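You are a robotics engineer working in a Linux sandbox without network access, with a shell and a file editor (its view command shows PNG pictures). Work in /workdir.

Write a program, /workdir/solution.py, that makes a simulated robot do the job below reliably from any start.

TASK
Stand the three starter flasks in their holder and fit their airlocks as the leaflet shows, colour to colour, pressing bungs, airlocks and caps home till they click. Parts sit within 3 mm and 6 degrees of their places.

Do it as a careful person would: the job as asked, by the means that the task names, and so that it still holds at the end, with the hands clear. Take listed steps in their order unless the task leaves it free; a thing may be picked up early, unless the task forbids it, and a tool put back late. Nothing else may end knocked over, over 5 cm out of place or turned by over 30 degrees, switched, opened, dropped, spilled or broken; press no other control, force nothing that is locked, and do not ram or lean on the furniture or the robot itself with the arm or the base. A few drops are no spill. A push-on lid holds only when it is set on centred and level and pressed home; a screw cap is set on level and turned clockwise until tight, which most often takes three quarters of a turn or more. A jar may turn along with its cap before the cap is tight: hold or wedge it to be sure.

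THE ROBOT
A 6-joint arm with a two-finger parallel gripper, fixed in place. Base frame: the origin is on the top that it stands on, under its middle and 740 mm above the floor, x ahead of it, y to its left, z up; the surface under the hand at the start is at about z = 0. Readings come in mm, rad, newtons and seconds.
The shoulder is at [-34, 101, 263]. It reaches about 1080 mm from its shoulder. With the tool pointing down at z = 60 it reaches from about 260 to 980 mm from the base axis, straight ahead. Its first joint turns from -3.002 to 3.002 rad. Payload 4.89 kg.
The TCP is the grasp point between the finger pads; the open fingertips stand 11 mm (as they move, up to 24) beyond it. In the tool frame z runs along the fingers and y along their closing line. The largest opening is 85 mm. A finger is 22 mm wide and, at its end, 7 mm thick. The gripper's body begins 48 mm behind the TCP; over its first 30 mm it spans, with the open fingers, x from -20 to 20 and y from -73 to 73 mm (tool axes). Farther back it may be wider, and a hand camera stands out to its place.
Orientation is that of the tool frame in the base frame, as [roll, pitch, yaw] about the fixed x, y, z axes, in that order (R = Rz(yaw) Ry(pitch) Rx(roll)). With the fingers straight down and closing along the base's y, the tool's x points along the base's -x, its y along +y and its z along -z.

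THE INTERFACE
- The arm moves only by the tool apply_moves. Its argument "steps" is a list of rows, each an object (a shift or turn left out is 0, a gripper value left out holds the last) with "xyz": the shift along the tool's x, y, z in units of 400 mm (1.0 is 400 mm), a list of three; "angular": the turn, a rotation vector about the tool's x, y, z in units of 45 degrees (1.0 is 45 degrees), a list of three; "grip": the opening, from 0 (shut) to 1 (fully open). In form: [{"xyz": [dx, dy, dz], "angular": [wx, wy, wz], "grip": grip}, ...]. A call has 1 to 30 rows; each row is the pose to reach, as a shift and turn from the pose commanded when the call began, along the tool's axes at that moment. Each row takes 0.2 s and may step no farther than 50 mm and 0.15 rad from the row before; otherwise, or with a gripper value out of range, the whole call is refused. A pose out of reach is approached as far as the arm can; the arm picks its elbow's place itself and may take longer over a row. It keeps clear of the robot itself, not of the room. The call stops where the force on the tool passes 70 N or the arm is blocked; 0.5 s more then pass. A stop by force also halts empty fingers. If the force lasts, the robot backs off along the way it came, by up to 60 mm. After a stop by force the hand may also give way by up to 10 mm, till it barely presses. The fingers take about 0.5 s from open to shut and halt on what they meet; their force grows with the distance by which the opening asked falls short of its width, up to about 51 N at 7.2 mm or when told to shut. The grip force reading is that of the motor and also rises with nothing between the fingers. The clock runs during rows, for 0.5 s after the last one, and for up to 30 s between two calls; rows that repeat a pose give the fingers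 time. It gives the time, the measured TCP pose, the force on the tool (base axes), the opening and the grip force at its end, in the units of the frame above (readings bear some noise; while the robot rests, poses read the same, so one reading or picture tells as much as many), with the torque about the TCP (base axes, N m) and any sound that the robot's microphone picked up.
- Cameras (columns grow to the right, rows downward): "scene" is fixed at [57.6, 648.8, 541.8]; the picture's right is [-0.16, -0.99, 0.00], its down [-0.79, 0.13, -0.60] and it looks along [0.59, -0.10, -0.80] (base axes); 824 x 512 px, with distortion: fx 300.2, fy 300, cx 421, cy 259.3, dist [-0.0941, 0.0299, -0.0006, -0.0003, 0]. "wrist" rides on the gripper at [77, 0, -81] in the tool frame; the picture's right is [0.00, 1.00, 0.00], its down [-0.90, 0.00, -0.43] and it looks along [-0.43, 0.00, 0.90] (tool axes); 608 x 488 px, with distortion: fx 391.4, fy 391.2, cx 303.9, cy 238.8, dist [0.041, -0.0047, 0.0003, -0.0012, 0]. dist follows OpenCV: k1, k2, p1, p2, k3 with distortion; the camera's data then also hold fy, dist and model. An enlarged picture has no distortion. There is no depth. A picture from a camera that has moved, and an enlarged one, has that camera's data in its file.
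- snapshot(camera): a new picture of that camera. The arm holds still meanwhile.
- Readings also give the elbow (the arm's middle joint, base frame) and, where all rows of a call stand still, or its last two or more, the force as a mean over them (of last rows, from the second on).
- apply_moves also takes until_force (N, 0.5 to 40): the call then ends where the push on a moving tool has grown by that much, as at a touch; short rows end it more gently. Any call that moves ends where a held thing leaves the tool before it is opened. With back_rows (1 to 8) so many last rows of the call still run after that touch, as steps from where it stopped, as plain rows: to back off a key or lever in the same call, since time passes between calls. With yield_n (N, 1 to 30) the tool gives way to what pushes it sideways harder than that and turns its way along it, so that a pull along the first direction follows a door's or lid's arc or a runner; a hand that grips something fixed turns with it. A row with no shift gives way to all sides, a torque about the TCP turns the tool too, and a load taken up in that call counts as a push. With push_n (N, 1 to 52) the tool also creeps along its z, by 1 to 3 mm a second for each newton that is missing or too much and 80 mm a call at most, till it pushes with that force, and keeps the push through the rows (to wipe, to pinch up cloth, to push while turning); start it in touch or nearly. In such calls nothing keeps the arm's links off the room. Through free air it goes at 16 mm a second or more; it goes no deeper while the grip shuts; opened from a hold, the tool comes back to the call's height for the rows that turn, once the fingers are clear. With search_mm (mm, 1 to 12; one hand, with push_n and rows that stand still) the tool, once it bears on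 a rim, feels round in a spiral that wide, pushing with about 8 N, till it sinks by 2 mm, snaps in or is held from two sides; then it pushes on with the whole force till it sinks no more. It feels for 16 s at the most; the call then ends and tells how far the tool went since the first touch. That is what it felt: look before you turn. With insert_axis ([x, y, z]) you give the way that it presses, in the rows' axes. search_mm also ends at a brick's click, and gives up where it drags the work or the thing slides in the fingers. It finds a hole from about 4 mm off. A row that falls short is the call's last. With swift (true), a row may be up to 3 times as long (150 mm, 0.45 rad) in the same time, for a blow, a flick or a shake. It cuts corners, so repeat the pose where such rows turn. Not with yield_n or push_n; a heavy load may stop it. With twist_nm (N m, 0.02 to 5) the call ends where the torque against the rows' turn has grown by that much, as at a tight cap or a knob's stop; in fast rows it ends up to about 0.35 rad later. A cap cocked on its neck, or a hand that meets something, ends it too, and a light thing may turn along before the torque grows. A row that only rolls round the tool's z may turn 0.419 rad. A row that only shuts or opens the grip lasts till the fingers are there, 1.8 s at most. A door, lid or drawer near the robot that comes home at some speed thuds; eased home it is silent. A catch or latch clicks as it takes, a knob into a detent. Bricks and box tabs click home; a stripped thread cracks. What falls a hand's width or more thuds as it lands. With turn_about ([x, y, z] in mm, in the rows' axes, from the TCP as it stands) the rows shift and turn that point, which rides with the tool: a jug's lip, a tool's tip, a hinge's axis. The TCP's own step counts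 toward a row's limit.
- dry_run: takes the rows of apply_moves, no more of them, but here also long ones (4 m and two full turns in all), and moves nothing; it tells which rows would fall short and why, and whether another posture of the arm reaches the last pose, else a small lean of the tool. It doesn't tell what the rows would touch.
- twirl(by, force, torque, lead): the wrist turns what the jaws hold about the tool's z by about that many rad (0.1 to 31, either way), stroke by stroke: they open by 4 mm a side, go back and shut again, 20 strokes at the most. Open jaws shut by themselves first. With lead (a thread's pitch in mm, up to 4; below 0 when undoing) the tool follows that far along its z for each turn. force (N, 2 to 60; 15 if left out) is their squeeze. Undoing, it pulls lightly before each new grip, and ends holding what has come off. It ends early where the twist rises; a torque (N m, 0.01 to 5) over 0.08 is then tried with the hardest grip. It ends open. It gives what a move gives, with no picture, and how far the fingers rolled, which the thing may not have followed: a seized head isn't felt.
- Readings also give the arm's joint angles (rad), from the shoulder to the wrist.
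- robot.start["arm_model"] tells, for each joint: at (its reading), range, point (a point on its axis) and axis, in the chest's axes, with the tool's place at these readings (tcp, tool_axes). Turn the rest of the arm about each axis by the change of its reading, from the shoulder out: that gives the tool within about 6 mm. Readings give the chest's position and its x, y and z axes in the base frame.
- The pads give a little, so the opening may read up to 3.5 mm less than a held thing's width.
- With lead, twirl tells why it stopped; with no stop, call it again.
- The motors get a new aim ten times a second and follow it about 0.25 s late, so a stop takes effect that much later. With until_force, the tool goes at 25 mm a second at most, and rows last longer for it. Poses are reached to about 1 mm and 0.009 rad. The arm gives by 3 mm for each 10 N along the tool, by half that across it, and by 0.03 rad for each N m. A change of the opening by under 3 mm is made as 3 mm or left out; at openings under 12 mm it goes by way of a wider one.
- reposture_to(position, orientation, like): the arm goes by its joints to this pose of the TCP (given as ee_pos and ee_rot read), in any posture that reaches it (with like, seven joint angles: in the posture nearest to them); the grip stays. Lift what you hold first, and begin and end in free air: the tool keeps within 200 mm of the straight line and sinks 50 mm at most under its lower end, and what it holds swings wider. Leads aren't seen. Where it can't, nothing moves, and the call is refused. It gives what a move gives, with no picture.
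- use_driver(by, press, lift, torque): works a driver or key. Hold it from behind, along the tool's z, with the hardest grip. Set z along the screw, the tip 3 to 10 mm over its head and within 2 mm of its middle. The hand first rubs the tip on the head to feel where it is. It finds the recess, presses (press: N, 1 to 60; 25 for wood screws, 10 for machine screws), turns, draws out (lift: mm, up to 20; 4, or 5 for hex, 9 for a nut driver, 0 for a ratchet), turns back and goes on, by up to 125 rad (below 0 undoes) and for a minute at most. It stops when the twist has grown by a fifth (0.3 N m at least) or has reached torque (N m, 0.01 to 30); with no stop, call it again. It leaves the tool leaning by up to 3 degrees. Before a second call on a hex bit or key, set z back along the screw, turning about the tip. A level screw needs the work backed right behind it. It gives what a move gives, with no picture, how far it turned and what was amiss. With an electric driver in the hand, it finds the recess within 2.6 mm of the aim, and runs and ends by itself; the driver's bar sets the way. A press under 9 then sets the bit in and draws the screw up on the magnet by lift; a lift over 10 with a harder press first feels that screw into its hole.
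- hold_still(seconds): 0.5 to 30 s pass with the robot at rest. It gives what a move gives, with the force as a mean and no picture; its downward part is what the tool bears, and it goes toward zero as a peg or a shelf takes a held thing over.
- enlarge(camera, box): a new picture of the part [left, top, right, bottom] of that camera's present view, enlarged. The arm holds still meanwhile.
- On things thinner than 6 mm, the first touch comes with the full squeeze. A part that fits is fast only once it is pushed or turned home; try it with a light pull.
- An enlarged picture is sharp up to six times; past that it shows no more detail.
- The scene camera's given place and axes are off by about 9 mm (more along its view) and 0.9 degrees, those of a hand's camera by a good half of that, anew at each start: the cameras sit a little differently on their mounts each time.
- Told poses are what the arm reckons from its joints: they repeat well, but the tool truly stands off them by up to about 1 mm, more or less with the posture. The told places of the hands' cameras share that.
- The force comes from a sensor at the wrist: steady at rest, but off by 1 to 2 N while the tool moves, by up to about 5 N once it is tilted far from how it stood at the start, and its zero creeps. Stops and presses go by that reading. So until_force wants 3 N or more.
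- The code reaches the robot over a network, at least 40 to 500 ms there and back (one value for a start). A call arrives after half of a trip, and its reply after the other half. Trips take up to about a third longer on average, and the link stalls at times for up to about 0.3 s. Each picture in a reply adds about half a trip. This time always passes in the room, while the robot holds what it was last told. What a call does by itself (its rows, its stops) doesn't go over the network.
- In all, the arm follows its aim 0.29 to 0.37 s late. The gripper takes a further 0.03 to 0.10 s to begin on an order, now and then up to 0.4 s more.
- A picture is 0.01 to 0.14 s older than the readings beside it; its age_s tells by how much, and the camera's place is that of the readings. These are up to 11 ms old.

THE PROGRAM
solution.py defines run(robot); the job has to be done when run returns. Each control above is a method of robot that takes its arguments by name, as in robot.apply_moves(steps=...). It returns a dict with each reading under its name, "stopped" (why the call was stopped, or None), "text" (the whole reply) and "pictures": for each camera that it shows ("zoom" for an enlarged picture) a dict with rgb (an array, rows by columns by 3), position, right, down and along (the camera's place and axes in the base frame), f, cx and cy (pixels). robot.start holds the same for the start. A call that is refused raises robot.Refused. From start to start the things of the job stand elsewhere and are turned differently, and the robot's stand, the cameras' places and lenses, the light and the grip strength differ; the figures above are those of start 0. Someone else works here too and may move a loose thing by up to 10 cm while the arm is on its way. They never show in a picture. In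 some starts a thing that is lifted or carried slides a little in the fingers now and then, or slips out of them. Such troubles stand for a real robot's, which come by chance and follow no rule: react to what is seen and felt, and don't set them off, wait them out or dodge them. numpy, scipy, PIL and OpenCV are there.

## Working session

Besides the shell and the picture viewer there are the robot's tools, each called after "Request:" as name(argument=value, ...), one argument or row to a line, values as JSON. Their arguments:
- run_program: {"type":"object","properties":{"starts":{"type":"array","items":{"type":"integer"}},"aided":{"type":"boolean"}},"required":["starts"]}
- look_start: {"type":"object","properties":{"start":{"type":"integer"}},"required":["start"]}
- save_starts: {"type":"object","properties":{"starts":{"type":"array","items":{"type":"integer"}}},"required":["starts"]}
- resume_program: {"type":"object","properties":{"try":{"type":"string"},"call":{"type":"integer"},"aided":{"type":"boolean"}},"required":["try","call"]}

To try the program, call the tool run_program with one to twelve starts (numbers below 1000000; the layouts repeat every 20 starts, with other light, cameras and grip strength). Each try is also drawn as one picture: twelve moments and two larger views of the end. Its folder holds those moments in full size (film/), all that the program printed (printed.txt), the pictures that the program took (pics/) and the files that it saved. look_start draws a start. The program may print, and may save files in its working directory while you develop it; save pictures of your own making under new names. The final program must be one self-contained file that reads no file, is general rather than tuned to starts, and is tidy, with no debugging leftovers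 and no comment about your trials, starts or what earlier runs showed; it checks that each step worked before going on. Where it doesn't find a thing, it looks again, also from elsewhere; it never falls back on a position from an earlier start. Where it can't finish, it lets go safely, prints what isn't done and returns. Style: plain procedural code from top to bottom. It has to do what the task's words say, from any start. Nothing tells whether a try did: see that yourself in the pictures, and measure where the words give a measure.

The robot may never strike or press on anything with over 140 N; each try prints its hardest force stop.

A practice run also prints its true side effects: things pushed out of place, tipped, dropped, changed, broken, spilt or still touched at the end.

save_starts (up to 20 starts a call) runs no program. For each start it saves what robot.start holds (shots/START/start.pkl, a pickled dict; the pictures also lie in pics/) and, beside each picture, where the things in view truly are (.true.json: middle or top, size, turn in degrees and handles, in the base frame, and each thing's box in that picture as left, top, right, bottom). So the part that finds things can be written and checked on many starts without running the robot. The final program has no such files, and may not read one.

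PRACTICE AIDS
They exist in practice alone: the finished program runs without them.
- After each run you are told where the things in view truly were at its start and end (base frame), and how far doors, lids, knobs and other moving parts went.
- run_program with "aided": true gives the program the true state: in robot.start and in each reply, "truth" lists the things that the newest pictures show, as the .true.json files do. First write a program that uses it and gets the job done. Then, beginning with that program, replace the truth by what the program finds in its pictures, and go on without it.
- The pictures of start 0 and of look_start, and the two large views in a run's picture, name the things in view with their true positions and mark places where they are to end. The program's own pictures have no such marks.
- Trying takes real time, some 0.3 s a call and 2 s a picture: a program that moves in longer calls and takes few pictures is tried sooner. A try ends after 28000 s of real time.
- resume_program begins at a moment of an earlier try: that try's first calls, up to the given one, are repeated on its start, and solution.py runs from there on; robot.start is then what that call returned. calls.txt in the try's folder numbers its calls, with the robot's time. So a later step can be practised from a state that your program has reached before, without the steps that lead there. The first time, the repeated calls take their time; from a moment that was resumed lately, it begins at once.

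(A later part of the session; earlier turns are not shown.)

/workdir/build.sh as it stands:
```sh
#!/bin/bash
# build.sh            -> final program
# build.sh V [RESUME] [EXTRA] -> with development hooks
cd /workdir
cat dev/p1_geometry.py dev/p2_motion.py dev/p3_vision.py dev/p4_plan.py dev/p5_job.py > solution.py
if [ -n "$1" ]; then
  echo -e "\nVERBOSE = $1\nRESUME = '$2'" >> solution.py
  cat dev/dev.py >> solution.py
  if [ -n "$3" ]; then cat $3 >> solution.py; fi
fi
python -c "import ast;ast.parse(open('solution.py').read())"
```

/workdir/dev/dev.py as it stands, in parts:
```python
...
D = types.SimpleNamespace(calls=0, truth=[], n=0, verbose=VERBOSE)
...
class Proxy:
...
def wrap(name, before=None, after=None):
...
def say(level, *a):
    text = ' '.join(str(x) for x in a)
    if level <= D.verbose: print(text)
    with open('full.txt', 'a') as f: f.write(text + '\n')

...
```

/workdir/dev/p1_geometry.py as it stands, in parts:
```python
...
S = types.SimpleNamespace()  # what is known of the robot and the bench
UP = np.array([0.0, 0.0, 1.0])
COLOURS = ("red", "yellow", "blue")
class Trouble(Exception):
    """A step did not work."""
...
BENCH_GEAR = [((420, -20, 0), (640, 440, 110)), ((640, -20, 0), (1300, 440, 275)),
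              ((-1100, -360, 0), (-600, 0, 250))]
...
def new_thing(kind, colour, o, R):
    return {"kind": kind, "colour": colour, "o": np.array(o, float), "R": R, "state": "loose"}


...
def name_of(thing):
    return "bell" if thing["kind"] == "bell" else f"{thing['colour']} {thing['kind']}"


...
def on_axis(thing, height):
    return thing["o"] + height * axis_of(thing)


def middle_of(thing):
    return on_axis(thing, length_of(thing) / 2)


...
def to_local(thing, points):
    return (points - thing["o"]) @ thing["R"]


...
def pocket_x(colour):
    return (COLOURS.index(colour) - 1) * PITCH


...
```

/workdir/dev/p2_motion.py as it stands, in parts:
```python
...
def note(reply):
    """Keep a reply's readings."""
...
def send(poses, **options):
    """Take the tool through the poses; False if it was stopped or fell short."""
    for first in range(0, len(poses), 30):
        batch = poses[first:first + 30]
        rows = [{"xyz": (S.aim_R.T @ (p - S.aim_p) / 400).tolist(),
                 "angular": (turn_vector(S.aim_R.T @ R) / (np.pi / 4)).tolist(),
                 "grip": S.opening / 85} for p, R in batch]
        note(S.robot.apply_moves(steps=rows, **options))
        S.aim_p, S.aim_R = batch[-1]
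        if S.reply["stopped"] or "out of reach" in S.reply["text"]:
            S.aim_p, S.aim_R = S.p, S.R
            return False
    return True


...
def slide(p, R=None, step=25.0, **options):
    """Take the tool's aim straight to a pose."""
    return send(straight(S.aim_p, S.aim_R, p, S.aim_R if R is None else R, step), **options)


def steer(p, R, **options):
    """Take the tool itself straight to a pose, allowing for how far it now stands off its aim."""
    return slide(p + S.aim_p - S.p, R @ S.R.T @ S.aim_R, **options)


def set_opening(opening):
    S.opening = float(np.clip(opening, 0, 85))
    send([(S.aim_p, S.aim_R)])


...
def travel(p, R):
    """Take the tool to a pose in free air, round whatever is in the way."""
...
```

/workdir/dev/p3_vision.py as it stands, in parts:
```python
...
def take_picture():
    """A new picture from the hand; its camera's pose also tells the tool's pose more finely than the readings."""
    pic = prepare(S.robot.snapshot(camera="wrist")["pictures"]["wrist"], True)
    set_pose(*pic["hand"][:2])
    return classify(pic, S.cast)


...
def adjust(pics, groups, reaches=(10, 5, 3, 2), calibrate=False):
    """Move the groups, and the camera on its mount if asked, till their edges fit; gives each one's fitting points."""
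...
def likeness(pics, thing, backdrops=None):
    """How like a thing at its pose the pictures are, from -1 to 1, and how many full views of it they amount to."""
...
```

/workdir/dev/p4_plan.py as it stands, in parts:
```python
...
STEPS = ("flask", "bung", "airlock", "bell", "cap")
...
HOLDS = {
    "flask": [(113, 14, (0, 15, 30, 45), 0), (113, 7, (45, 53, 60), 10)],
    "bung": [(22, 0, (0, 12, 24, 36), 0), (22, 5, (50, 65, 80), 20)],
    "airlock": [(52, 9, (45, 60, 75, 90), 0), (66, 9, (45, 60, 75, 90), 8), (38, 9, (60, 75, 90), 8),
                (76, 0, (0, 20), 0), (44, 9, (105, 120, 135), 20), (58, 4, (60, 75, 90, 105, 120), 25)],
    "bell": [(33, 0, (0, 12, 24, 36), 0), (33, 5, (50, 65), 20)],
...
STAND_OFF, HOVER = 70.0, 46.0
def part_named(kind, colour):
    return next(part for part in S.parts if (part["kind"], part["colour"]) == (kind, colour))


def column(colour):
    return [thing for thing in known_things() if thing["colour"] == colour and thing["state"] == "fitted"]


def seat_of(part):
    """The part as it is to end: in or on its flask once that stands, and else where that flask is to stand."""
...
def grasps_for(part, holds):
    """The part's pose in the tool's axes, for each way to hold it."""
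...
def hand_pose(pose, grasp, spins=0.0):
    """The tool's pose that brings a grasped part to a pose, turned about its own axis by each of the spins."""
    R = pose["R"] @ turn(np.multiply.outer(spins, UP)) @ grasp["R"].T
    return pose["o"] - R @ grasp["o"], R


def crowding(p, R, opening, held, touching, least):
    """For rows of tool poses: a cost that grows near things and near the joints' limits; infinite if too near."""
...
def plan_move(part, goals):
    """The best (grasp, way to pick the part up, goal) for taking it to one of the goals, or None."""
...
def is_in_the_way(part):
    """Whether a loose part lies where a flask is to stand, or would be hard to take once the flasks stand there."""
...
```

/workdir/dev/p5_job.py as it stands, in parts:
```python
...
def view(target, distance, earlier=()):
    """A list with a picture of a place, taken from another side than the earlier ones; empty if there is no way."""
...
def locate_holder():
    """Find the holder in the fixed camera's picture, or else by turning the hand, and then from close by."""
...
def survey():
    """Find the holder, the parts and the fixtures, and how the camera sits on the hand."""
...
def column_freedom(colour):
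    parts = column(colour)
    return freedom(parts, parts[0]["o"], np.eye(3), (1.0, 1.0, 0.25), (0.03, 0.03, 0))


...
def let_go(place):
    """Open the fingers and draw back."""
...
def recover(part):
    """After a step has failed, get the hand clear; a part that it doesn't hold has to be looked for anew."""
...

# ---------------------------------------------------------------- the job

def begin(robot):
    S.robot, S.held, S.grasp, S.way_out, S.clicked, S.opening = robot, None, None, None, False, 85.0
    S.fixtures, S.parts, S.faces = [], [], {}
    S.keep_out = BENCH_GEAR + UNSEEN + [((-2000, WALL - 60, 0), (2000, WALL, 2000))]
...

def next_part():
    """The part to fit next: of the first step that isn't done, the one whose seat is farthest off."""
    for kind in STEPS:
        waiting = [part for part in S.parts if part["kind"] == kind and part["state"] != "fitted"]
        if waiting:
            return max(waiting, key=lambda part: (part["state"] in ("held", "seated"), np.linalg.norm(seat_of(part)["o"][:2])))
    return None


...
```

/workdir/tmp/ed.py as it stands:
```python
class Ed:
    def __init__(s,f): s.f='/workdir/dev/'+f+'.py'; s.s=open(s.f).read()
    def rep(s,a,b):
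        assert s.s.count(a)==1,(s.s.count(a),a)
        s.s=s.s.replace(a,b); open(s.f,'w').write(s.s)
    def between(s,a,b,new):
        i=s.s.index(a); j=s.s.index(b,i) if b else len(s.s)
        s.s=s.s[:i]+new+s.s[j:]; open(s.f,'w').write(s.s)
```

View /workdir/tmp/a.png

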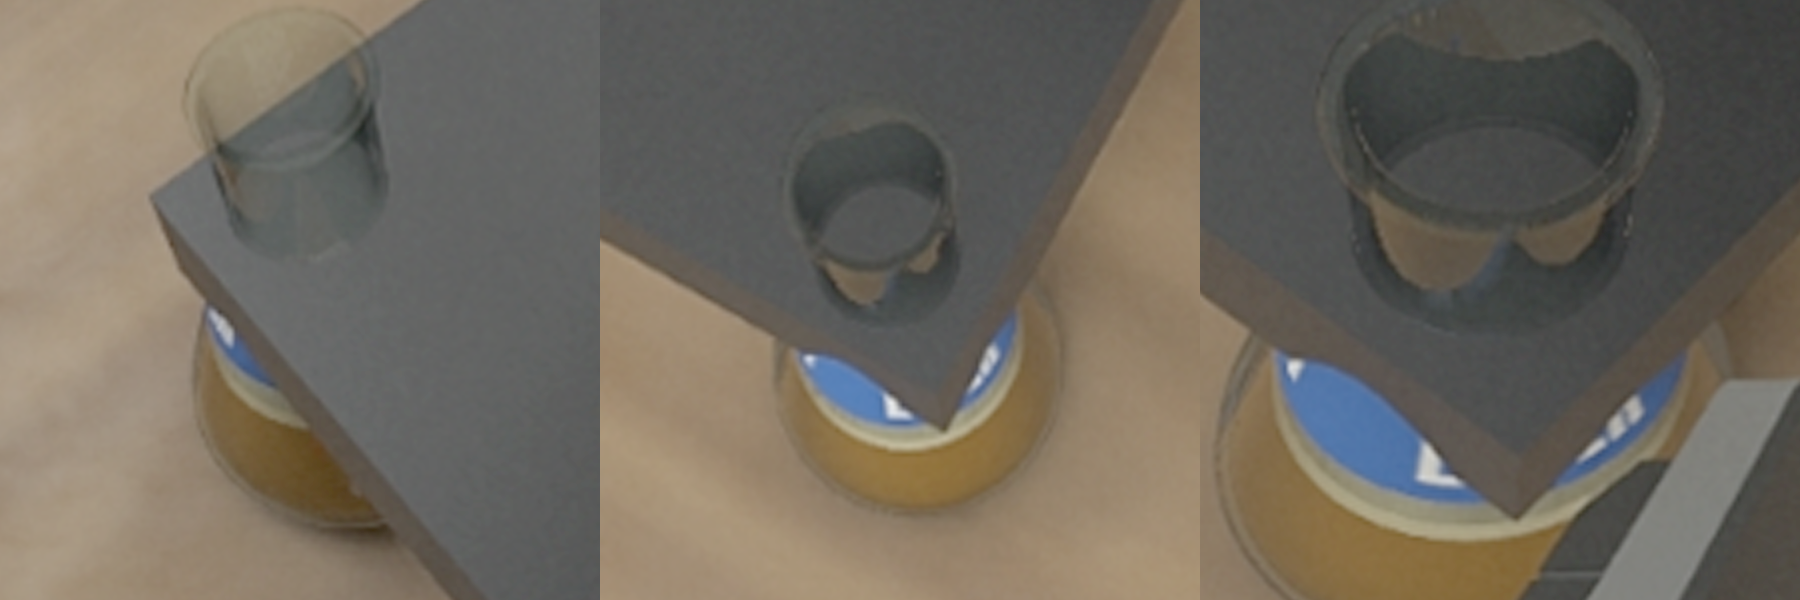

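```bash
cd /workdir; cat > dev/x_exp.py <<'E'

def run(robot):
    robot = Proxy(robot)
    begin(robot)
    locate_holder()
    S.keep_out = BENCH_GEAR
    part = new_thing("flask", "blue", (125, -193, 1), np.eye(3))
    part["failures"] = 0
    S.parts = [part]
    best = None
    for grasp in grasps_for(part, HOLDS["flask"]):
        spins = np.arange(48) * np.pi / 24
        p, R = hand_pose(part, grasp, spins)
        c = crowding(p, R, 53, None, [part], 2) + crowding(p - 70 * R[..., 2], R, 53, None, [part], 2) + crowding(p + (0, -70, 10), R, 53, None, [part], 2) + grasp["cost"]
        i = c.argmin()
        if best is None or c[i] < best[0]:
            best = c[i], p[i], R[i], grasp
    c, p, R, grasp = best
    print(c, p, R[:, 2], R[:, 1])
    S.opening = 53.
    travel(p - 70 * R[:, 2], R)
    take_picture()
    steer(p - 30 * R[:, 2], R)
    steer(p, R, until_force=8)
    set_opening(0)
    home = S.aim_p
    for d in ((0, 0, 15), (0, -25, 0), (25, 0, 0)):
        slide(S.aim_p + d, until_force=10)
        take_picture()
        print([t for t in D.truth if 'blue taped' in t['name']])
        slide(home)
    set_opening(53)
    slide(S.aim_p - 70 * R[:, 2])
E
./build.sh 3 "" dev/x_exp.py
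```

```text
(no output)
```

Request:
run_program(
  starts=[22],
  aided=true,
)

```text
start 22: the program ran to its end; ended at 29 s after 19 calls; force stops 0; side effects: none; picture: runs/037_start22/film.png
truly, at the start (base frame, mm): red taped flask middle [479.0, -273.0, 70.0], turned -174.0 degrees; white airlock bell middle [843.0, -72.0, 21.0], turned -59.0 degrees; yellow taped flask middle [281.0, -335.0, 70.0], turned 48.0 degrees; white airlock bell middle [486.0, 51.0, 21.0], turned 51.0 degrees; blue taped flask middle [125.0, -193.0, 71.0], turned 178.0 degrees; white airlock bell middle [743.0, -227.0, 21.0], turned 36.0 degrees; red bung middle [576.0, -8.0, 16.0], turned -129.0 degrees; red banded airlock middle [725.0, -70.0, 17.0], turned 72.0 degrees; red dust cap middle [812.0, -300.0, 6.0], turned 62.0 degrees; yellow bung middle [723.0, -140.0, 16.0], turned -32.0 degrees; yellow banded airlock middle [363.0, -172.0, 35.0], turned 76.0 degrees; yellow dust cap middle [723.0, 105.0, 6.0], turned -17.0 degrees; blue bung middle [612.0, -312.0, 16.0], turned -106.0 degrees; blue banded airlock middle [476.0, -24.0, 17.0], turned -6.0 degrees; blue dust cap middle [828.0, -217.0, 6.0], turned -151.0 degrees; airlock leaflet middle [429.0, 191.0, 133.0], turned 0.0 degrees
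truly, at the end (base frame, mm): red taped flask middle [479.0, -273.0, 70.0], turned -174.0 degrees; white airlock bell middle [843.0, -72.0, 21.0], turned -59.0 degrees; yellow taped flask middle [281.0, -335.0, 70.0], turned 48.0 degrees; white airlock bell middle [486.0, 51.0, 21.0], turned 51.0 degrees; blue taped flask middle [125.0, -193.0, 71.0], turned 178.0 degrees; white airlock bell middle [743.0, -227.0, 21.0], turned 36.0 degrees; red bung middle [576.0, -8.0, 16.0], turned -129.0 degrees; red banded airlock middle [725.0, -70.0, 17.0], turned 72.0 degrees; red dust cap middle [812.0, -300.0, 6.0], turned 62.0 degrees; yellow bung middle [723.0, -140.0, 16.0], turned -32.0 degrees; yellow banded airlock middle [363.0, -172.0, 35.0], turned 76.0 degrees; yellow dust cap middle [723.0, 105.0, 6.0], turned -17.0 degrees; blue bung middle [612.0, -312.0, 16.0], turned -106.0 degrees; blue banded airlock middle [476.0, -24.0, 17.0], turned -6.0 degrees; blue dust cap middle [828.0, -217.0, 6.0], turned -151.0 degrees; long dip tube middle [-208.0, -206.0, 128.0], turned 0.0 degrees
    1 t3.3 n3  p [419.4 219.9 360.2] off [-0.3  0.   0.2] F [-0.3  0.  -1.1] T [0.01, -0.02, -0.02] w 85.1  
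    2 t5.9 n9  p [465.  -68.8 375. ] off [ 0.2 -0.3  0.3] F [-0.6  0.3  0. ] T [-0.03, -0.07, 0.05] w 85.1  
7.853981633974482 [ 125.  -197.4  139.2] [ 0.   0.5 -0.9] [ 1. -0.  0.]
    4 t14.5 n20  p [ 125.1 -232.2  199.6] off [ 0.1  0.2 -0.3] F [-0.1  0.3  0.5] T [-0.04, 0.02, -0.02] w 53.1  
    6 t15.9 n2  p [ 125.3 -212.   165.5] off [ 0.1 -0.  -0.2] F [0.2 0.2 0.7] T [-0.07, 0.04, -0.02] w 53.1  
    7 t17.9 n2 {'until_force': 8} p [ 125.4 -197.2  139.5] off [0.5 0.2 0. ] F [0.4 0.3 0.6] T [-0.04, 0.05, 0.02] w 53.1  
    8 t19.0 n1  p [ 124.9 -197.3  139.6] off [0.  0.1 0.1] F [2.7 0.2 1.5] T [-0.08, 0.65, 0.26] w 35.8  
    9 t20.1 n1 {'until_force': 10} p [ 124.9 -197.3  139.5] off [0. 0. 0.] F [-0.4  0.4  0.7] T [-0.15, -0.33, 0.17] w 35.8  stopped in row 1: the force on the tool changed by as much a
[{'name': 'blue taped flask', 'centre': [125.0, -193.0, 71.0], 'size': [85.0, 85.0, 140.0], 'yaw': 178.0, 'tilt': 0, 'foot_top_z': [1.0, 141.0]}]
    11 t21.4 n1  p [ 124.9 -197.3  139.3] off [ 0.   0.1 -0.2] F [ 2.7 -0.1  0.4] T [0.02, 0.79, 0.24] w 35.8  
    12 t22.6 n1 {'until_force': 10} p [ 124.9 -197.5  139.2] off [0. 0. 0.] F [-2.5  0.8  0.7] T [0.0, -0.77, -0.2] w 35.8  stopped in row 1: the force on the tool changed by as much a
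[{'name': 'blue taped flask', 'centre': [125.0, -193.0, 71.0], 'size': [85.0, 85.0, 140.0], 'yaw': 178.0, 'tilt': 0, 'foot_top_z': [1.0, 141.0]}]
    14 t23.9 n1  p [ 124.9 -197.4  139.1] off [ 0.  -0.  -0.4] F [ 2.4 -0.5  0.6] T [-0.02, 0.85, 0.06] w 35.8  
    15 t24.9 n2 {'until_force': 10} p [ 124.9 -197.4  139.2] off [0. 0. 0.] F [-3.   0.3  0.5] T [-0.08, -0.83, -0.1] w 35.8  stopped in row 1: the force on the tool changed by as much a
[{'name': 'blue taped flask', 'centre': [125.0, -193.0, 71.0], 'size': [85.0, 85.0, 140.0], 'yaw': 178.0, 'tilt': 0, 'foot_top_z': [1.0, 141.0]}]
    17 t26.2 n1  p [ 124.9 -197.4  139.2] off [ 0.  -0.  -0.3] F [ 2.2 -0.7  0.8] T [-0.02, 0.82, 0.07] w 35.8  
    18 t27.4 n1  p [ 124.9 -197.4  140.2] off [ 0.  -0.   0.7] F [-0.1  0.2  0.5] T [-0.03, -0.01, -0.03] w 53.1  
    19 t28.7 n3  p [ 125.  -231.9  200.6] off [0.1 0.5 0.5] F [-0.1  0.4  0.2] T [-0.03, -0.01, -0.04] w 53.1
```

```bash
cd /workdir; python - <<'E'
s=open('dev/x_exp.py').read()
a=s.index("    for d in ((0, 0, 15)"); b=s.index("    set_opening(53)\n    slide")
s=s[:a]+'''    for d in ((0, 0, 2), (0, -1.5, 0), (1.5, 0, 0)):
        for _ in range(12):
            slide(S.aim_p + d)
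            if np.linalg.norm(S.force) > 18: break
        take_picture()
        print([t for t in D.truth if 'blue taped' in t['name']])
        slide(home)
'''+s[b:]
open('dev/x_exp.py','w').write(s)
E
./build.sh 3 "" dev/x_exp.py
```

```text
(no output)
```

Request:
run_program(
  starts=[22],
  aided=true,
)

```text
start 22: the program ran to its end; ended at 37 s after 28 calls; force stops 0; side effects: none; picture: runs/038_start22/film.png
truly, at the start (base frame, mm): red taped flask middle [479.0, -273.0, 70.0], turned -174.0 degrees; white airlock bell middle [843.0, -72.0, 21.0], turned -59.0 degrees; yellow taped flask middle [281.0, -335.0, 70.0], turned 48.0 degrees; white airlock bell middle [486.0, 51.0, 21.0], turned 51.0 degrees; blue taped flask middle [125.0, -193.0, 71.0], turned 178.0 degrees; white airlock bell middle [743.0, -227.0, 21.0], turned 36.0 degrees; red bung middle [576.0, -8.0, 16.0], turned -129.0 degrees; red banded airlock middle [725.0, -70.0, 17.0], turned 72.0 degrees; red dust cap middle [812.0, -300.0, 6.0], turned 62.0 degrees; yellow bung middle [723.0, -140.0, 16.0], turned -32.0 degrees; yellow banded airlock middle [363.0, -172.0, 35.0], turned 76.0 degrees; yellow dust cap middle [723.0, 105.0, 6.0], turned -17.0 degrees; blue bung middle [612.0, -312.0, 16.0], turned -106.0 degrees; blue banded airlock middle [476.0, -24.0, 17.0], turned -6.0 degrees; blue dust cap middle [828.0, -217.0, 6.0], turned -151.0 degrees; airlock leaflet middle [429.0, 191.0, 133.0], turned 0.0 degrees
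truly, at the end (base frame, mm): red taped flask middle [479.0, -273.0, 70.0], turned -174.0 degrees; white airlock bell middle [843.0, -72.0, 21.0], turned -59.0 degrees; yellow taped flask middle [281.0, -335.0, 70.0], turned 48.0 degrees; white airlock bell middle [486.0, 51.0, 21.0], turned 51.0 degrees; blue taped flask middle [125.0, -193.0, 71.0], turned 178.0 degrees; white airlock bell middle [743.0, -227.0, 21.0], turned 36.0 degrees; red bung middle [576.0, -8.0, 16.0], turned -129.0 degrees; red banded airlock middle [725.0, -70.0, 17.0], turned 72.0 degrees; red dust cap middle [812.0, -300.0, 6.0], turned 62.0 degrees; yellow bung middle [723.0, -140.0, 16.0], turned -32.0 degrees; yellow banded airlock middle [363.0, -172.0, 35.0], turned 76.0 degrees; yellow dust cap middle [723.0, 105.0, 6.0], turned -17.0 degrees; blue bung middle [612.0, -312.0, 16.0], turned -106.0 degrees; blue banded airlock middle [476.0, -24.0, 17.0], turned -6.0 degrees; blue dust cap middle [828.0, -217.0, 6.0], turned -151.0 degrees; long dip tube middle [-208.0, -206.0, 128.0], turned 0.0 degrees
[-0.06, 0.05, 0.02] w 53.1  
    8 t19.3 n1  p [ 125.  -197.2  139.4] off [ 0.9 -0.4 -0.1] F [-0.3 -2.8  0.4] T [-0.02, -0.33, -0.2] w 35.8  
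    9 t20.2 n1  p [ 125.  -197.2  139.5] off [ 0.9 -0.4 -2. ] F [-0.6 -1.9 -6.4] T [-0.13, -0.35, 0.15] w 35.8  
    10 t21.2 n1  p [ 124.9 -197.   139.8] off [ 0.8 -0.2 -3.7] F [  1.9  -3.9 -13.7] T [-0.09, 0.59, 0.19] w 35.8  
    11 t22.1 n1  p [ 124.9 -197.   139.9] off [ 0.8 -0.2 -5.6] F [ -0.7  -4.7 -17.1] T [-0.13, -0.21, -0.1] w 35.8  
    12 t23.1 n1  p [ 124.9 -196.9  140.1] off [ 0.8 -0.1 -7.4] F [ -1.   -7.4 -26.2] T [-0.18, -0.16, 0.15] w 35.8  
[{'name': 'blue taped flask', 'centre': [125.0, -193.0, 71.0], 'size': [85.0, 85.0, 140.0], 'yaw': 178.0, 'tilt': 0, 'foot_top_z': [1.0, 141.0]}]
    14 t24.3 n1  p [ 124.9 -197.   140.1] off [ 0.8 -0.2  0.6] F [-0.3  1.5  5.1] T [-0.05, -0.26, -0.16] w 35.8  
    15 t25.3 n1  p [ 124.8 -197.1  139.9] off [0.7 1.2 0.4] F [3.  3.9 4.4] T [0.06, -0.33, 0.18] w 35.8  
    16 t26.2 n1  p [ 124.9 -197.2  139.6] off [0.8 2.6 0.1] F [5.5 7.3 6.8] T [0.05, 0.69, 0.24] w 35.8  
    17 t27.2 n1  p [ 124.9 -197.3  139.4] off [ 0.8  4.  -0.1] F [-1.2 12.3  3.8] T [0.14, -0.81, -0.11] w 35.8  
    18 t28.1 n1  p [ 125.1 -197.5  139. ] off [ 1.   5.3 -0.5] F [ 2.7 14.8  4.4] T [0.29, 0.73, 0.29] w 35.8  
    19 t29.0 n1  p [ 125.1 -197.7  138.7] off [ 1.   6.6 -0.8] F [-3.4 20.9  6.3] T [0.34, -0.7, -0.1] w 35.8  
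[{'name': 'blue taped flask', 'centre': [125.0, -193.0, 71.0], 'size': [85.0, 85.0, 140.0], 'yaw': 178.0, 'tilt': 0, 'foot_top_z': [1.0, 141.0]}]
    21 t30.3 n1  p [ 125.1 -197.4  138.6] off [ 1.  -0.6 -0.9] F [ 3.2 -2.4  0.6] T [0.01, 0.68, 0.22] w 35.8  
    22 t31.2 n1  p [ 125.1 -197.2  138.6] off [-0.5 -0.4 -0.9] F [-5.1 -2.8  0.7] T [-0.1, -0.79, -0.05] w 35.8  
    23 t32.2 n1  p [ 125.2 -197.2  138.6] off [-1.9 -0.4 -0.9] F [-5.   0.   2.4] T [0.07, 0.91, 0.09] w 35.8  
    24 t33.1 n1  p [ 125.3 -197.2  138.6] off [-3.3 -0.4 -0.9] F [-18.7   0.9   0.5] T [-0.4, -0.76, -0.08] w 35.8  
[{'name': 'blue taped flask', 'centre': [125.0, -193.0, 71.0], 'size': [85.0, 85.0, 140.0], 'yaw': 178.0, 'tilt': 0, 'foot_top_z': [1.0, 141.0]}]
    26 t34.4 n1  p [ 125.2 -197.1  138.6] off [ 1.1 -0.3 -0.9] F [ 0.3 -2.7  0.7] T [-0.18, -0.17, 0.35] w 35.8  
    27 t35.5 n1  p [ 124.8 -196.2  138.6] off [ 0.7  0.6 -0.9] F [0.1 0.2 0.6] T [-0.05, 0.03, -0.01] w 53.1  
    28 t36.9 n3  p [ 124.8 -231.4  199.7] off [ 0.7  0.4 -0.4] F [0.2 0.3 0.2] T [-0.05, 0.04, -0.02] w 53.1
```

```bash
cd /workdir; cat > /tmp/e.py <<'E'
exec(open('/workdir/tmp/ed.py').read())
e=Ed('p2_motion')
e.rep('''        note(S.robot.apply_moves(steps=rows, **options))
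''','''        try:
            note(S.robot.apply_moves(steps=rows, **options))
        except S.robot.Refused as refusal:
            raise Trouble(f"a move was refused ({refusal})")
''')
e=Ed('p5_job')
e.between('def next_part():','', '''def given_up(part):
    """Whether this part, or one that goes under it, has failed too often."""
    return any(other["colour"] == part["colour"] and other["state"] != "fitted" and other["failures"] >= TRIES
               and STEPS.index(other["kind"]) <= STEPS.index(part["kind"]) for other in S.parts)


def next_part():
    """The part to fit next: of the first step that isn't done, the one whose seat is farthest off."""
    for kind in STEPS:
        waiting = [part for part in S.parts if part["kind"] == kind and part["state"] != "fitted" and not given_up(part)]
        if waiting:
            return max(waiting, key=lambda part: (part["state"] in ("held", "seated"), np.linalg.norm(seat_of(part)["o"][:2])))
    return None


def work():
    """Fit one part after the other, and deal with whatever comes between."""
    for _ in range(100):
        part = next_part()
        if part is None and S.held is None or S.held is not None and S.held["failures"] > TRIES + 2:
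            return
        lost = [other for other in S.parts if other["state"] == "lost" and not given_up(other)]
        blocking = [other for other in S.parts if other["state"] == "loose" and other["failures"] < TRIES
                    and is_in_the_way(other)]
        if S.held is not None:
            part, action = S.held, fit if S.held is part and not blocking and part["failures"] % 2 else move_aside
        elif lost:
            part, action = lost[0], search
        elif part["state"] == "seated":
            action = press_down
        elif blocking:
            part, action = blocking[0], make_room
        else:
            action = make_room if plan_move(part, [seat_of(part)]) is None else fit
        try:
            action(part)
        except Trouble as trouble:
            print(f"{name_of(part)}: {trouble}")
            part["failures"] += 1
            recover(part)


def finish():
    """Set down whatever is still held, take the hand clear and look the work over."""
    if S.held is not None:
        slide(S.aim_p - (S.held["o"][2] + 40) * UP, until_force=4)
        let_go({"opening": 70, "away": -STAND_OFF * S.R[:, 2]})
    pics = view(on_axis(S.holder, 150), 430)
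    if not pics:
        slide(S.aim_p + 100 * UP)
    for colour in COLOURS:
        if pics and column(colour):
            adjust(pics, [column_freedom(colour)], (6, 3, 2))
    for part in [part for colour in COLOURS for part in column(colour)]:
        like, amount = likeness(pics, part)
        if amount > 0.3 and like < 0:
            part["state"] = "lost"


def run(robot):
    begin(robot)
    try:
        survey()
        work()
        finish()
    except Trouble as trouble:
        print(f"Stopped: {trouble}.")
    left = [f"{colour} {kind}" for kind in STEPS for colour in COLOURS
            if not S.parts or part_named(kind, colour)["state"] != "fitted"]
    print("Not done: " + ", ".join(left) if left else "All three flasks stand in the holder with their airlocks fitted.")
''')
e.rep('''# ---------------------------------------------------------------- the job
''','''# ---------------------------------------------------------------- the job

TRIES = 6

''')
E
python /tmp/e.py; sed -i 's/^        (experiment if .experiment. in globals() else work)()/        (experiment if "experiment" in globals() else lambda: (work(), finish()))()/' dev/dev.py; cat >> dev/dev.py <<'E'

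def on_finish(out):
    for t in D.truth:
        if 'flask' in t['name']:
            c = t['name'].split()[0]
            say(0, 'END', c, 'tilt', t['tilt'], t['foot_top_z'], 'centre in holder', to_local(S.holder, np.array(t['centre'])) - (pocket_x(c), 0, 0), 'est', to_local(S.holder, middle_of(part_named('flask', c))) - (pocket_x(c), 0, 0))
    say(0, 'cpu', round(time.process_time()))
wrap('finish', after=on_finish)
E
./build.sh 0
```

```text
(no output)
```

Request:
run_program(
  starts=[20,21,23,24,25,26],
  aided=true,
)

```text
start 20: the program ran to its end; ended at 621 s after 379 calls; force stops 0; side effects: none; picture: runs/039_start20/film.png
truly, at the start (base frame, mm): red taped flask middle [358.0, 443.0, 70.0], turned -66.0 degrees; white airlock bell middle [355.0, 734.0, 21.0], turned -94.0 degrees; yellow taped flask middle [48.0, 234.0, 70.0], turned -85.0 degrees; white airlock bell middle [190.0, 725.0, 21.0], turned 113.0 degrees; blue taped flask middle [355.0, 239.0, 70.0], turned -109.0 degrees; white airlock bell middle [253.0, 834.0, 21.0], turned 175.0 degrees; red bung middle [307.0, 884.0, 16.0], turned -151.0 degrees; red banded airlock middle [29.0, 585.0, 17.0], turned -156.0 degrees; red dust cap middle [117.0, 710.0, 6.0], turned 88.0 degrees; yellow bung middle [126.0, 875.0, 16.0], turned -176.0 degrees; yellow banded airlock middle [68.0, 433.0, 17.0], turned -171.0 degrees; yellow dust cap middle [182.0, 780.0, 6.0], turned -75.0 degrees; blue bung middle [91.0, 615.0, 16.0], turned -131.0 degrees; blue banded airlock middle [197.0, 611.0, 25.0], turned -57.0 degrees; blue dust cap middle [193.0, 851.0, 6.0], turned 75.0 degrees
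truly, at the end (base frame, mm): red taped flask middle [194.0, 383.0, 76.0], turned -58.0 degrees; white airlock bell middle [187.0, 606.0, 188.0], turned -84.0 degrees; yellow taped flask middle [191.0, 493.0, 79.0], turned -39.0 degrees; white airlock bell middle [182.0, 503.0, 188.0], turned 113.0 degrees; blue taped flask middle [190.0, 600.0, 79.0], turned -68.0 degrees; white airlock bell middle [196.0, 385.0, 185.0], turned 157.0 degrees; red bung middle [194.0, 383.0, 142.0], turned -53.0 degrees; red banded airlock middle [194.0, 383.0, 177.0], turned 22.0 degrees; red dust cap middle [194.0, 383.0, 221.0], turned 111.0 degrees; yellow bung middle [187.0, 497.0, 145.0], turned -130.0 degrees; yellow banded airlock middle [184.0, 499.0, 180.0], turned -11.0 degrees; yellow dust cap middle [182.0, 502.0, 224.0], turned -90.0 degrees; blue bung middle [188.0, 601.0, 145.0], turned -137.0 degrees; blue banded airlock middle [186.0, 602.0, 180.0], turned -90.0 degrees; blue dust cap middle [185.0, 603.0, 224.0], turned 97.0 degrees
blue flask: it did not go in
blue airlock: it did not go in
END red tilt 0 [6.0, 146.0] centre in holder [ 0.7 -1.7 76. ] est [ 0.4 -0.3 76.2]
END yellow tilt 5 [5.0, 153.0] centre in holder [ 2.7  1.4 79. ] est [ 2.5  1.2 79.7]
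END blue tilt 3 [6.0, 151.0] centre in holder [ 1.7  2.4 79. ] est [ 1.6  2.3 77.6]
cpu 55
All three flasks stand in the holder with their airlocks fitted.

start 21: the program ran to its end; ended at 452 s after 282 calls; force stops 0; side effects: none; picture: runs/039_start21/film.png
truly, at the start (base frame, mm): red taped flask middle [1093.0, -148.0, 70.0], turned -129.0 degrees; white airlock bell middle [798.0, -151.0, 21.0], turned -102.0 degrees; yellow taped flask middle [945.0, -374.0, 70.0], turned -95.0 degrees; white airlock bell middle [573.0, -144.0, 21.0], turned -166.0 degrees; blue taped flask middle [771.0, -21.0, 70.0], turned 78.0 degrees; white airlock bell middle [709.0, -391.0, 21.0], turned 94.0 degrees; red bung middle [398.0, -164.0, 16.0], turned -30.0 degrees; red banded airlock middle [497.0, -213.0, 17.0], turned 162.0 degrees; red dust cap middle [397.0, -265.0, 6.0], turned 17.0 degrees; yellow bung middle [648.0, -366.0, 16.0], turned -7.0 degrees; yellow banded airlock middle [805.0, -349.0, 22.0], turned -48.0 degrees; yellow dust cap middle [654.0, -120.0, 6.0], turned 107.0 degrees; blue bung middle [547.0, -526.0, 16.0], turned -122.0 degrees; blue banded airlock middle [521.0, -318.0, 17.0], turned 95.0 degrees; blue dust cap middle [407.0, -347.0, 6.0], turned 23.0 degrees
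truly, at the end (base frame, mm): red taped flask middle [868.0, -257.0, 76.0], turned -91.0 degrees; white airlock bell middle [654.0, -258.0, 185.0], turned -119.0 degrees; yellow taped flask middle [757.0, -259.0, 79.0], turned 57.0 degrees; white airlock bell middle [749.0, -268.0, 187.0], turned 160.0 degrees; blue taped flask middle [652.0, -257.0, 76.0], turned 57.0 degrees; white airlock bell middle [869.0, -258.0, 185.0], turned 117.0 degrees; red bung middle [868.0, -257.0, 142.0], turned -9.0 degrees; red banded airlock middle [868.0, -257.0, 177.0], turned 113.0 degrees; red dust cap middle [868.0, -257.0, 221.0], turned 129.0 degrees; yellow bung middle [753.0, -263.0, 144.0], turned 3.0 degrees; yellow banded airlock middle [751.0, -265.0, 179.0], turned 104.0 degrees; yellow dust cap middle [748.0, -267.0, 223.0], turned 100.0 degrees; blue bung middle [652.0, -257.0, 142.0], turned -99.0 degrees; blue banded airlock middle [652.0, -257.0, 177.0], turned 137.0 degrees; blue dust cap middle [652.0, -257.0, 221.0], turned 76.0 degrees
END red tilt 0 [6.0, 146.0] centre in holder [-0.1 -1.2 76. ] est [-0.4 -0.7 75.5]
END yellow tilt 5 [5.0, 152.0] centre in holder [ 2.9  0.8 79. ] est [ 3.2  1.3 78.2]
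END blue tilt 0 [6.0, 146.0] centre in holder [-0.1 -1.2 76. ] est [ 0.4 -0.5 76.2]
cpu 49
All three flasks stand in the holder with their airlocks fitted.

start 23: the program ran to its end; ended at 2153 s after 1399 calls; force stops 0; side effects: none; picture: runs/039_start23/film.png
truly, at the start (base frame, mm): red taped flask middle [322.0, 475.0, 70.0], turned -90.0 degrees; white airlock bell middle [324.0, 753.0, 21.0], turned 43.0 degrees; yellow taped flask middle [42.0, 406.0, 70.0], turned 128.0 degrees; white airlock bell middle [95.0, 698.0, 21.0], turned 109.0 degrees; blue taped flask middle [75.0, 220.0, 70.0], turned -52.0 degrees; white airlock bell middle [342.0, 707.0, 21.0], turned -31.0 degrees; red bung middle [134.0, 807.0, 16.0], turned -111.0 degrees; red banded airlock middle [-160.0, 856.0, 17.0], turned 125.0 degrees; red dust cap middle [84.0, 532.0, 6.0], turned 19.0 degrees; yellow bung middle [237.0, 810.0, 16.0], turned 20.0 degrees; yellow banded airlock middle [-12.0, 569.0, 17.0], turned 172.0 degrees; yellow dust cap middle [368.0, 625.0, 6.0], turned 26.0 degrees; blue bung middle [149.0, 720.0, 16.0], turned -104.0 degrees; blue banded airlock middle [193.0, 609.0, 25.0], turned -94.0 degrees; blue dust cap middle [110.0, 879.0, 6.0], turned 166.0 degrees
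truly, at the end (base frame, mm): red taped flask middle [193.0, 382.0, 76.0], turned -82.0 degrees; white airlock bell middle [182.0, 503.0, 187.0], turned 93.0 degrees; yellow taped flask middle [191.0, 493.0, 79.0], turned 120.0 degrees; white airlock bell middle [194.0, 381.0, 185.0], turned 86.0 degrees; blue taped flask middle [193.0, 599.0, 76.0], turned 7.0 degrees; white airlock bell middle [193.0, 600.0, 185.0], turned -29.0 degrees; red bung middle [193.0, 382.0, 142.0], turned -135.0 degrees; red banded airlock middle [193.0, 382.0, 177.0], turned 61.0 degrees; red dust cap middle [423.0, 150.0, 6.0], turned -41.0 degrees; yellow bung middle [187.0, 498.0, 145.0], turned 12.0 degrees; yellow banded airlock middle [185.0, 500.0, 180.0], turned -39.0 degrees; yellow dust cap middle [363.0, 269.0, 6.0], turned -15.0 degrees; blue bung middle [193.0, 599.0, 142.0], turned -112.0 degrees; blue banded airlock middle [193.0, 599.0, 177.0], turned -65.0 degrees; blue dust cap middle [110.0, 879.0, 6.0], turned 166.0 degrees
blue flask: it slipped from the fingers
yellow airlock: it did not go in
bell: it did not go in
bell: it did not go in
END red tilt 0 [6.0, 146.0] centre in holder [ 0.3  0.3 76. ] est [-0.4 -0.1 76.4]
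END yellow tilt 5 [5.0, 153.0] centre in holder [ 3.3  2.3 79. ] est [ 3.5  1.8 78.5]
END blue tilt 0 [6.0, 146.0] centre in holder [ 1.3  0.3 76. ] est [ 0.2  0.4 76.6]
cpu 141
Not done: red cap, yellow cap, blue cap

start 24: the program ran to its end; ended at 1813 s after 1354 calls; force stops 0; side effects: none; picture: runs/039_start24/film.png
truly, at the start (base frame, mm): red taped flask middle [1006.0, -309.0, 70.0], turned -111.0 degrees; white airlock bell middle [372.0, -313.0, 21.0], turned -36.0 degrees; yellow taped flask middle [838.0, -378.0, 70.0], turned -21.0 degrees; white airlock bell middle [405.0, -500.0, 21.0], turned 10.0 degrees; blue taped flask middle [1009.0, -155.0, 70.0], turned -78.0 degrees; white airlock bell middle [573.0, -280.0, 21.0], turned -109.0 degrees; red bung middle [526.0, -82.0, 16.0], turned 104.0 degrees; red banded airlock middle [471.0, -206.0, 17.0], turned 95.0 degrees; red dust cap middle [479.0, -286.0, 6.0], turned 59.0 degrees; yellow bung middle [733.0, -380.0, 16.0], turned -132.0 degrees; yellow banded airlock middle [659.0, -248.0, 25.0], turned -127.0 degrees; yellow dust cap middle [635.0, -88.0, 6.0], turned 29.0 degrees; blue bung middle [724.0, -70.0, 16.0], turned -85.0 degrees; blue banded airlock middle [448.0, -367.0, 17.0], turned -107.0 degrees; blue dust cap middle [391.0, -573.0, 6.0], turned 86.0 degrees; grain hopper middle [215.0, -322.0, 50.0], turned -90.0 degrees
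truly, at the end (base frame, mm): red taped flask middle [868.0, -257.0, 76.0], turned -164.0 degrees; white airlock bell middle [680.0, 33.0, 21.0], turned -107.0 degrees; yellow taped flask middle [756.0, -258.0, 79.0], turned -35.0 degrees; white airlock bell middle [439.0, -227.0, 21.0], turned 19.0 degrees; blue taped flask middle [651.0, -258.0, 76.0], turned 170.0 degrees; white airlock bell middle [519.0, -128.0, 21.0], turned -94.0 degrees; red bung middle [868.0, -257.0, 142.0], turned 105.0 degrees; red banded airlock middle [868.0, -257.0, 177.0], turned 128.0 degrees; red dust cap middle [480.0, -27.0, 6.0], turned 89.0 degrees; yellow bung middle [751.0, -261.0, 144.0], turned -129.0 degrees; yellow banded airlock middle [749.0, -262.0, 179.0], turned 45.0 degrees; yellow dust cap middle [635.0, -88.0, 6.0], turned 29.0 degrees; blue bung middle [651.0, -258.0, 142.0], turned -91.0 degrees; blue banded airlock middle [448.0, -367.0, 17.0], turned -107.0 degrees; blue dust cap middle [391.0, -573.0, 6.0], turned 86.0 degrees
yellow flask: it does not stand well in its pocket
yellow flask: it is not where it was seen
blue airlock: it slipped from the fingers
END red tilt 0 [6.0, 146.0] centre in holder [-0.8 -0.4 76. ] est [ 0.2 -0.9 75.7]
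END yellow tilt 5 [4.0, 153.0] centre in holder [ 3.2  0.6 79. ] est [ 4.1  0.1 80. ]
END blue tilt 0 [6.0, 146.0] centre in holder [ 0.2  0.6 76. ] est [ 0.8  0.2 76.7]
cpu 175
Not done: red flask, blue airlock, red bell, yellow bell, blue bell, red cap, yellow cap, blue cap

start 25: the program ran to its end; ended at 451 s after 283 calls; force stops 0; side effects: none; picture: runs/039_start25/film.png
truly, at the start (base frame, mm): red taped flask middle [297.0, 402.0, 70.0], turned -56.0 degrees; white airlock bell middle [-8.0, 566.0, 21.0], turned -46.0 degrees; yellow taped flask middle [118.0, 262.0, 70.0], turned -157.0 degrees; white airlock bell middle [65.0, 748.0, 21.0], turned 70.0 degrees; blue taped flask middle [-8.0, 421.0, 70.0], turned 117.0 degrees; white airlock bell middle [302.0, 834.0, 21.0], turned -63.0 degrees; red bung middle [29.0, 681.0, 16.0], turned -51.0 degrees; red banded airlock middle [-194.0, 830.0, 17.0], turned 83.0 degrees; red dust cap middle [82.0, 860.0, 6.0], turned 173.0 degrees; yellow bung middle [186.0, 769.0, 16.0], turned 157.0 degrees; yellow banded airlock middle [-87.0, 781.0, 17.0], turned -169.0 degrees; yellow dust cap middle [-49.0, 683.0, 6.0], turned 126.0 degrees; blue bung middle [223.0, 917.0, 16.0], turned 133.0 degrees; blue banded airlock middle [123.0, 881.0, 17.0], turned -139.0 degrees; blue dust cap middle [276.0, 711.0, 6.0], turned 80.0 degrees
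truly, at the end (base frame, mm): red taped flask middle [143.0, 432.0, 76.0], turned -34.0 degrees; yellow taped flask middle [142.0, 544.0, 78.0], turned 126.0 degrees; white airlock bell middle [136.0, 553.0, 187.0], turned 70.0 degrees; blue taped flask middle [143.0, 647.0, 78.0], turned 110.0 degrees; white airlock bell middle [142.0, 642.0, 187.0], turned -51.0 degrees; red bung middle [143.0, 432.0, 142.0], turned -74.0 degrees; red banded airlock middle [143.0, 432.0, 177.0], turned 29.0 degrees; red dust cap middle [143.0, 432.0, 221.0], turned 136.0 degrees; yellow bung middle [139.0, 548.0, 144.0], turned 157.0 degrees; yellow banded airlock middle [137.0, 550.0, 179.0], turned -13.0 degrees; yellow dust cap middle [135.0, 553.0, 223.0], turned 141.0 degrees; blue bung middle [143.0, 645.0, 144.0], turned -152.0 degrees; blue banded airlock middle [143.0, 644.0, 179.0], turned -11.0 degrees; blue dust cap middle [143.0, 642.0, 223.0], turned 87.0 degrees
END red tilt 0 [6.0, 146.0] centre in holder [ 0.1 -0.5 76. ] est [-1.4 -0.5 76.2]
END yellow tilt 4 [5.0, 152.0] centre in holder [ 4.1  0.7 78. ] est [ 2.6  1.1 79. ]
END blue tilt 2 [7.0, 150.0] centre in holder [-0.9 -0.2 78. ] est [-2.5  0.6 78.5]
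cpu 42
All three flasks stand in the holder with their airlocks fitted.

start 26: the program ran to its end; ended at 491 s after 324 calls; force stops 0; side effects: none; picture: runs/039_start26/film.png
truly, at the start (base frame, mm): red taped flask middle [333.0, 206.0, 70.0], turned 11.0 degrees; white airlock bell middle [-22.0, 423.0, 21.0], turned -48.0 degrees; yellow taped flask middle [24.0, 334.0, 70.0], turned 62.0 degrees; white airlock bell middle [192.0, 873.0, 21.0], turned 149.0 degrees; blue taped flask middle [287.0, 358.0, 70.0], turned -100.0 degrees; white airlock bell middle [35.0, 720.0, 21.0], turned 130.0 degrees; red bung middle [204.0, 798.0, 16.0], turned -149.0 degrees; red banded airlock middle [125.0, 655.0, 26.0], turned -53.0 degrees; red dust cap middle [293.0, 503.0, 6.0], turned -152.0 degrees; yellow bung middle [327.0, 653.0, 16.0], turned 158.0 degrees; yellow banded airlock middle [30.0, 650.0, 17.0], turned 78.0 degrees; yellow dust cap middle [7.0, 558.0, 6.0], turned 113.0 degrees; blue bung middle [90.0, 796.0, 16.0], turned 156.0 degrees; blue banded airlock middle [-49.0, 657.0, 17.0], turned -154.0 degrees; blue dust cap middle [-98.0, 870.0, 6.0], turned 167.0 degrees
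truly, at the end (base frame, mm): red taped flask middle [143.0, 432.0, 76.0], turned 57.0 degrees; yellow taped flask middle [142.0, 543.0, 79.0], turned 114.0 degrees; white airlock bell middle [143.0, 648.0, 185.0], turned 153.0 degrees; blue taped flask middle [143.0, 648.0, 76.0], turned -62.0 degrees; white airlock bell middle [136.0, 553.0, 188.0], turned 129.0 degrees; red bung middle [143.0, 432.0, 142.0], turned -157.0 degrees; red banded airlock middle [143.0, 432.0, 177.0], turned 3.0 degrees; red dust cap middle [143.0, 432.0, 221.0], turned -145.0 degrees; yellow bung middle [138.0, 547.0, 145.0], turned 172.0 degrees; yellow banded airlock middle [135.0, 549.0, 180.0], turned 1.0 degrees; yellow dust cap middle [133.0, 552.0, 224.0], turned 113.0 degrees; blue bung middle [143.0, 648.0, 142.0], turned 150.0 degrees; blue banded airlock middle [143.0, 648.0, 177.0], turned -18.0 degrees; blue dust cap middle [143.0, 648.0, 221.0], turned 144.0 degrees
blue flask: it did not go in
blue flask: it did not go in
END red tilt 0 [6.0, 146.0] centre in holder [ 0.6 -0.  76. ] est [ 0.4  1.4 75.9]
END yellow tilt 5 [5.0, 154.0] centre in holder [ 3.6  1.1 79. ] est [ 3.6  1.2 79.6]
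END blue tilt 0 [6.0, 146.0] centre in holder [ 0.6  0.2 76. ] est [ 0.1  0.6 76.3]
cpu 58
All three flasks stand in the holder with their airlocks fitted.
```

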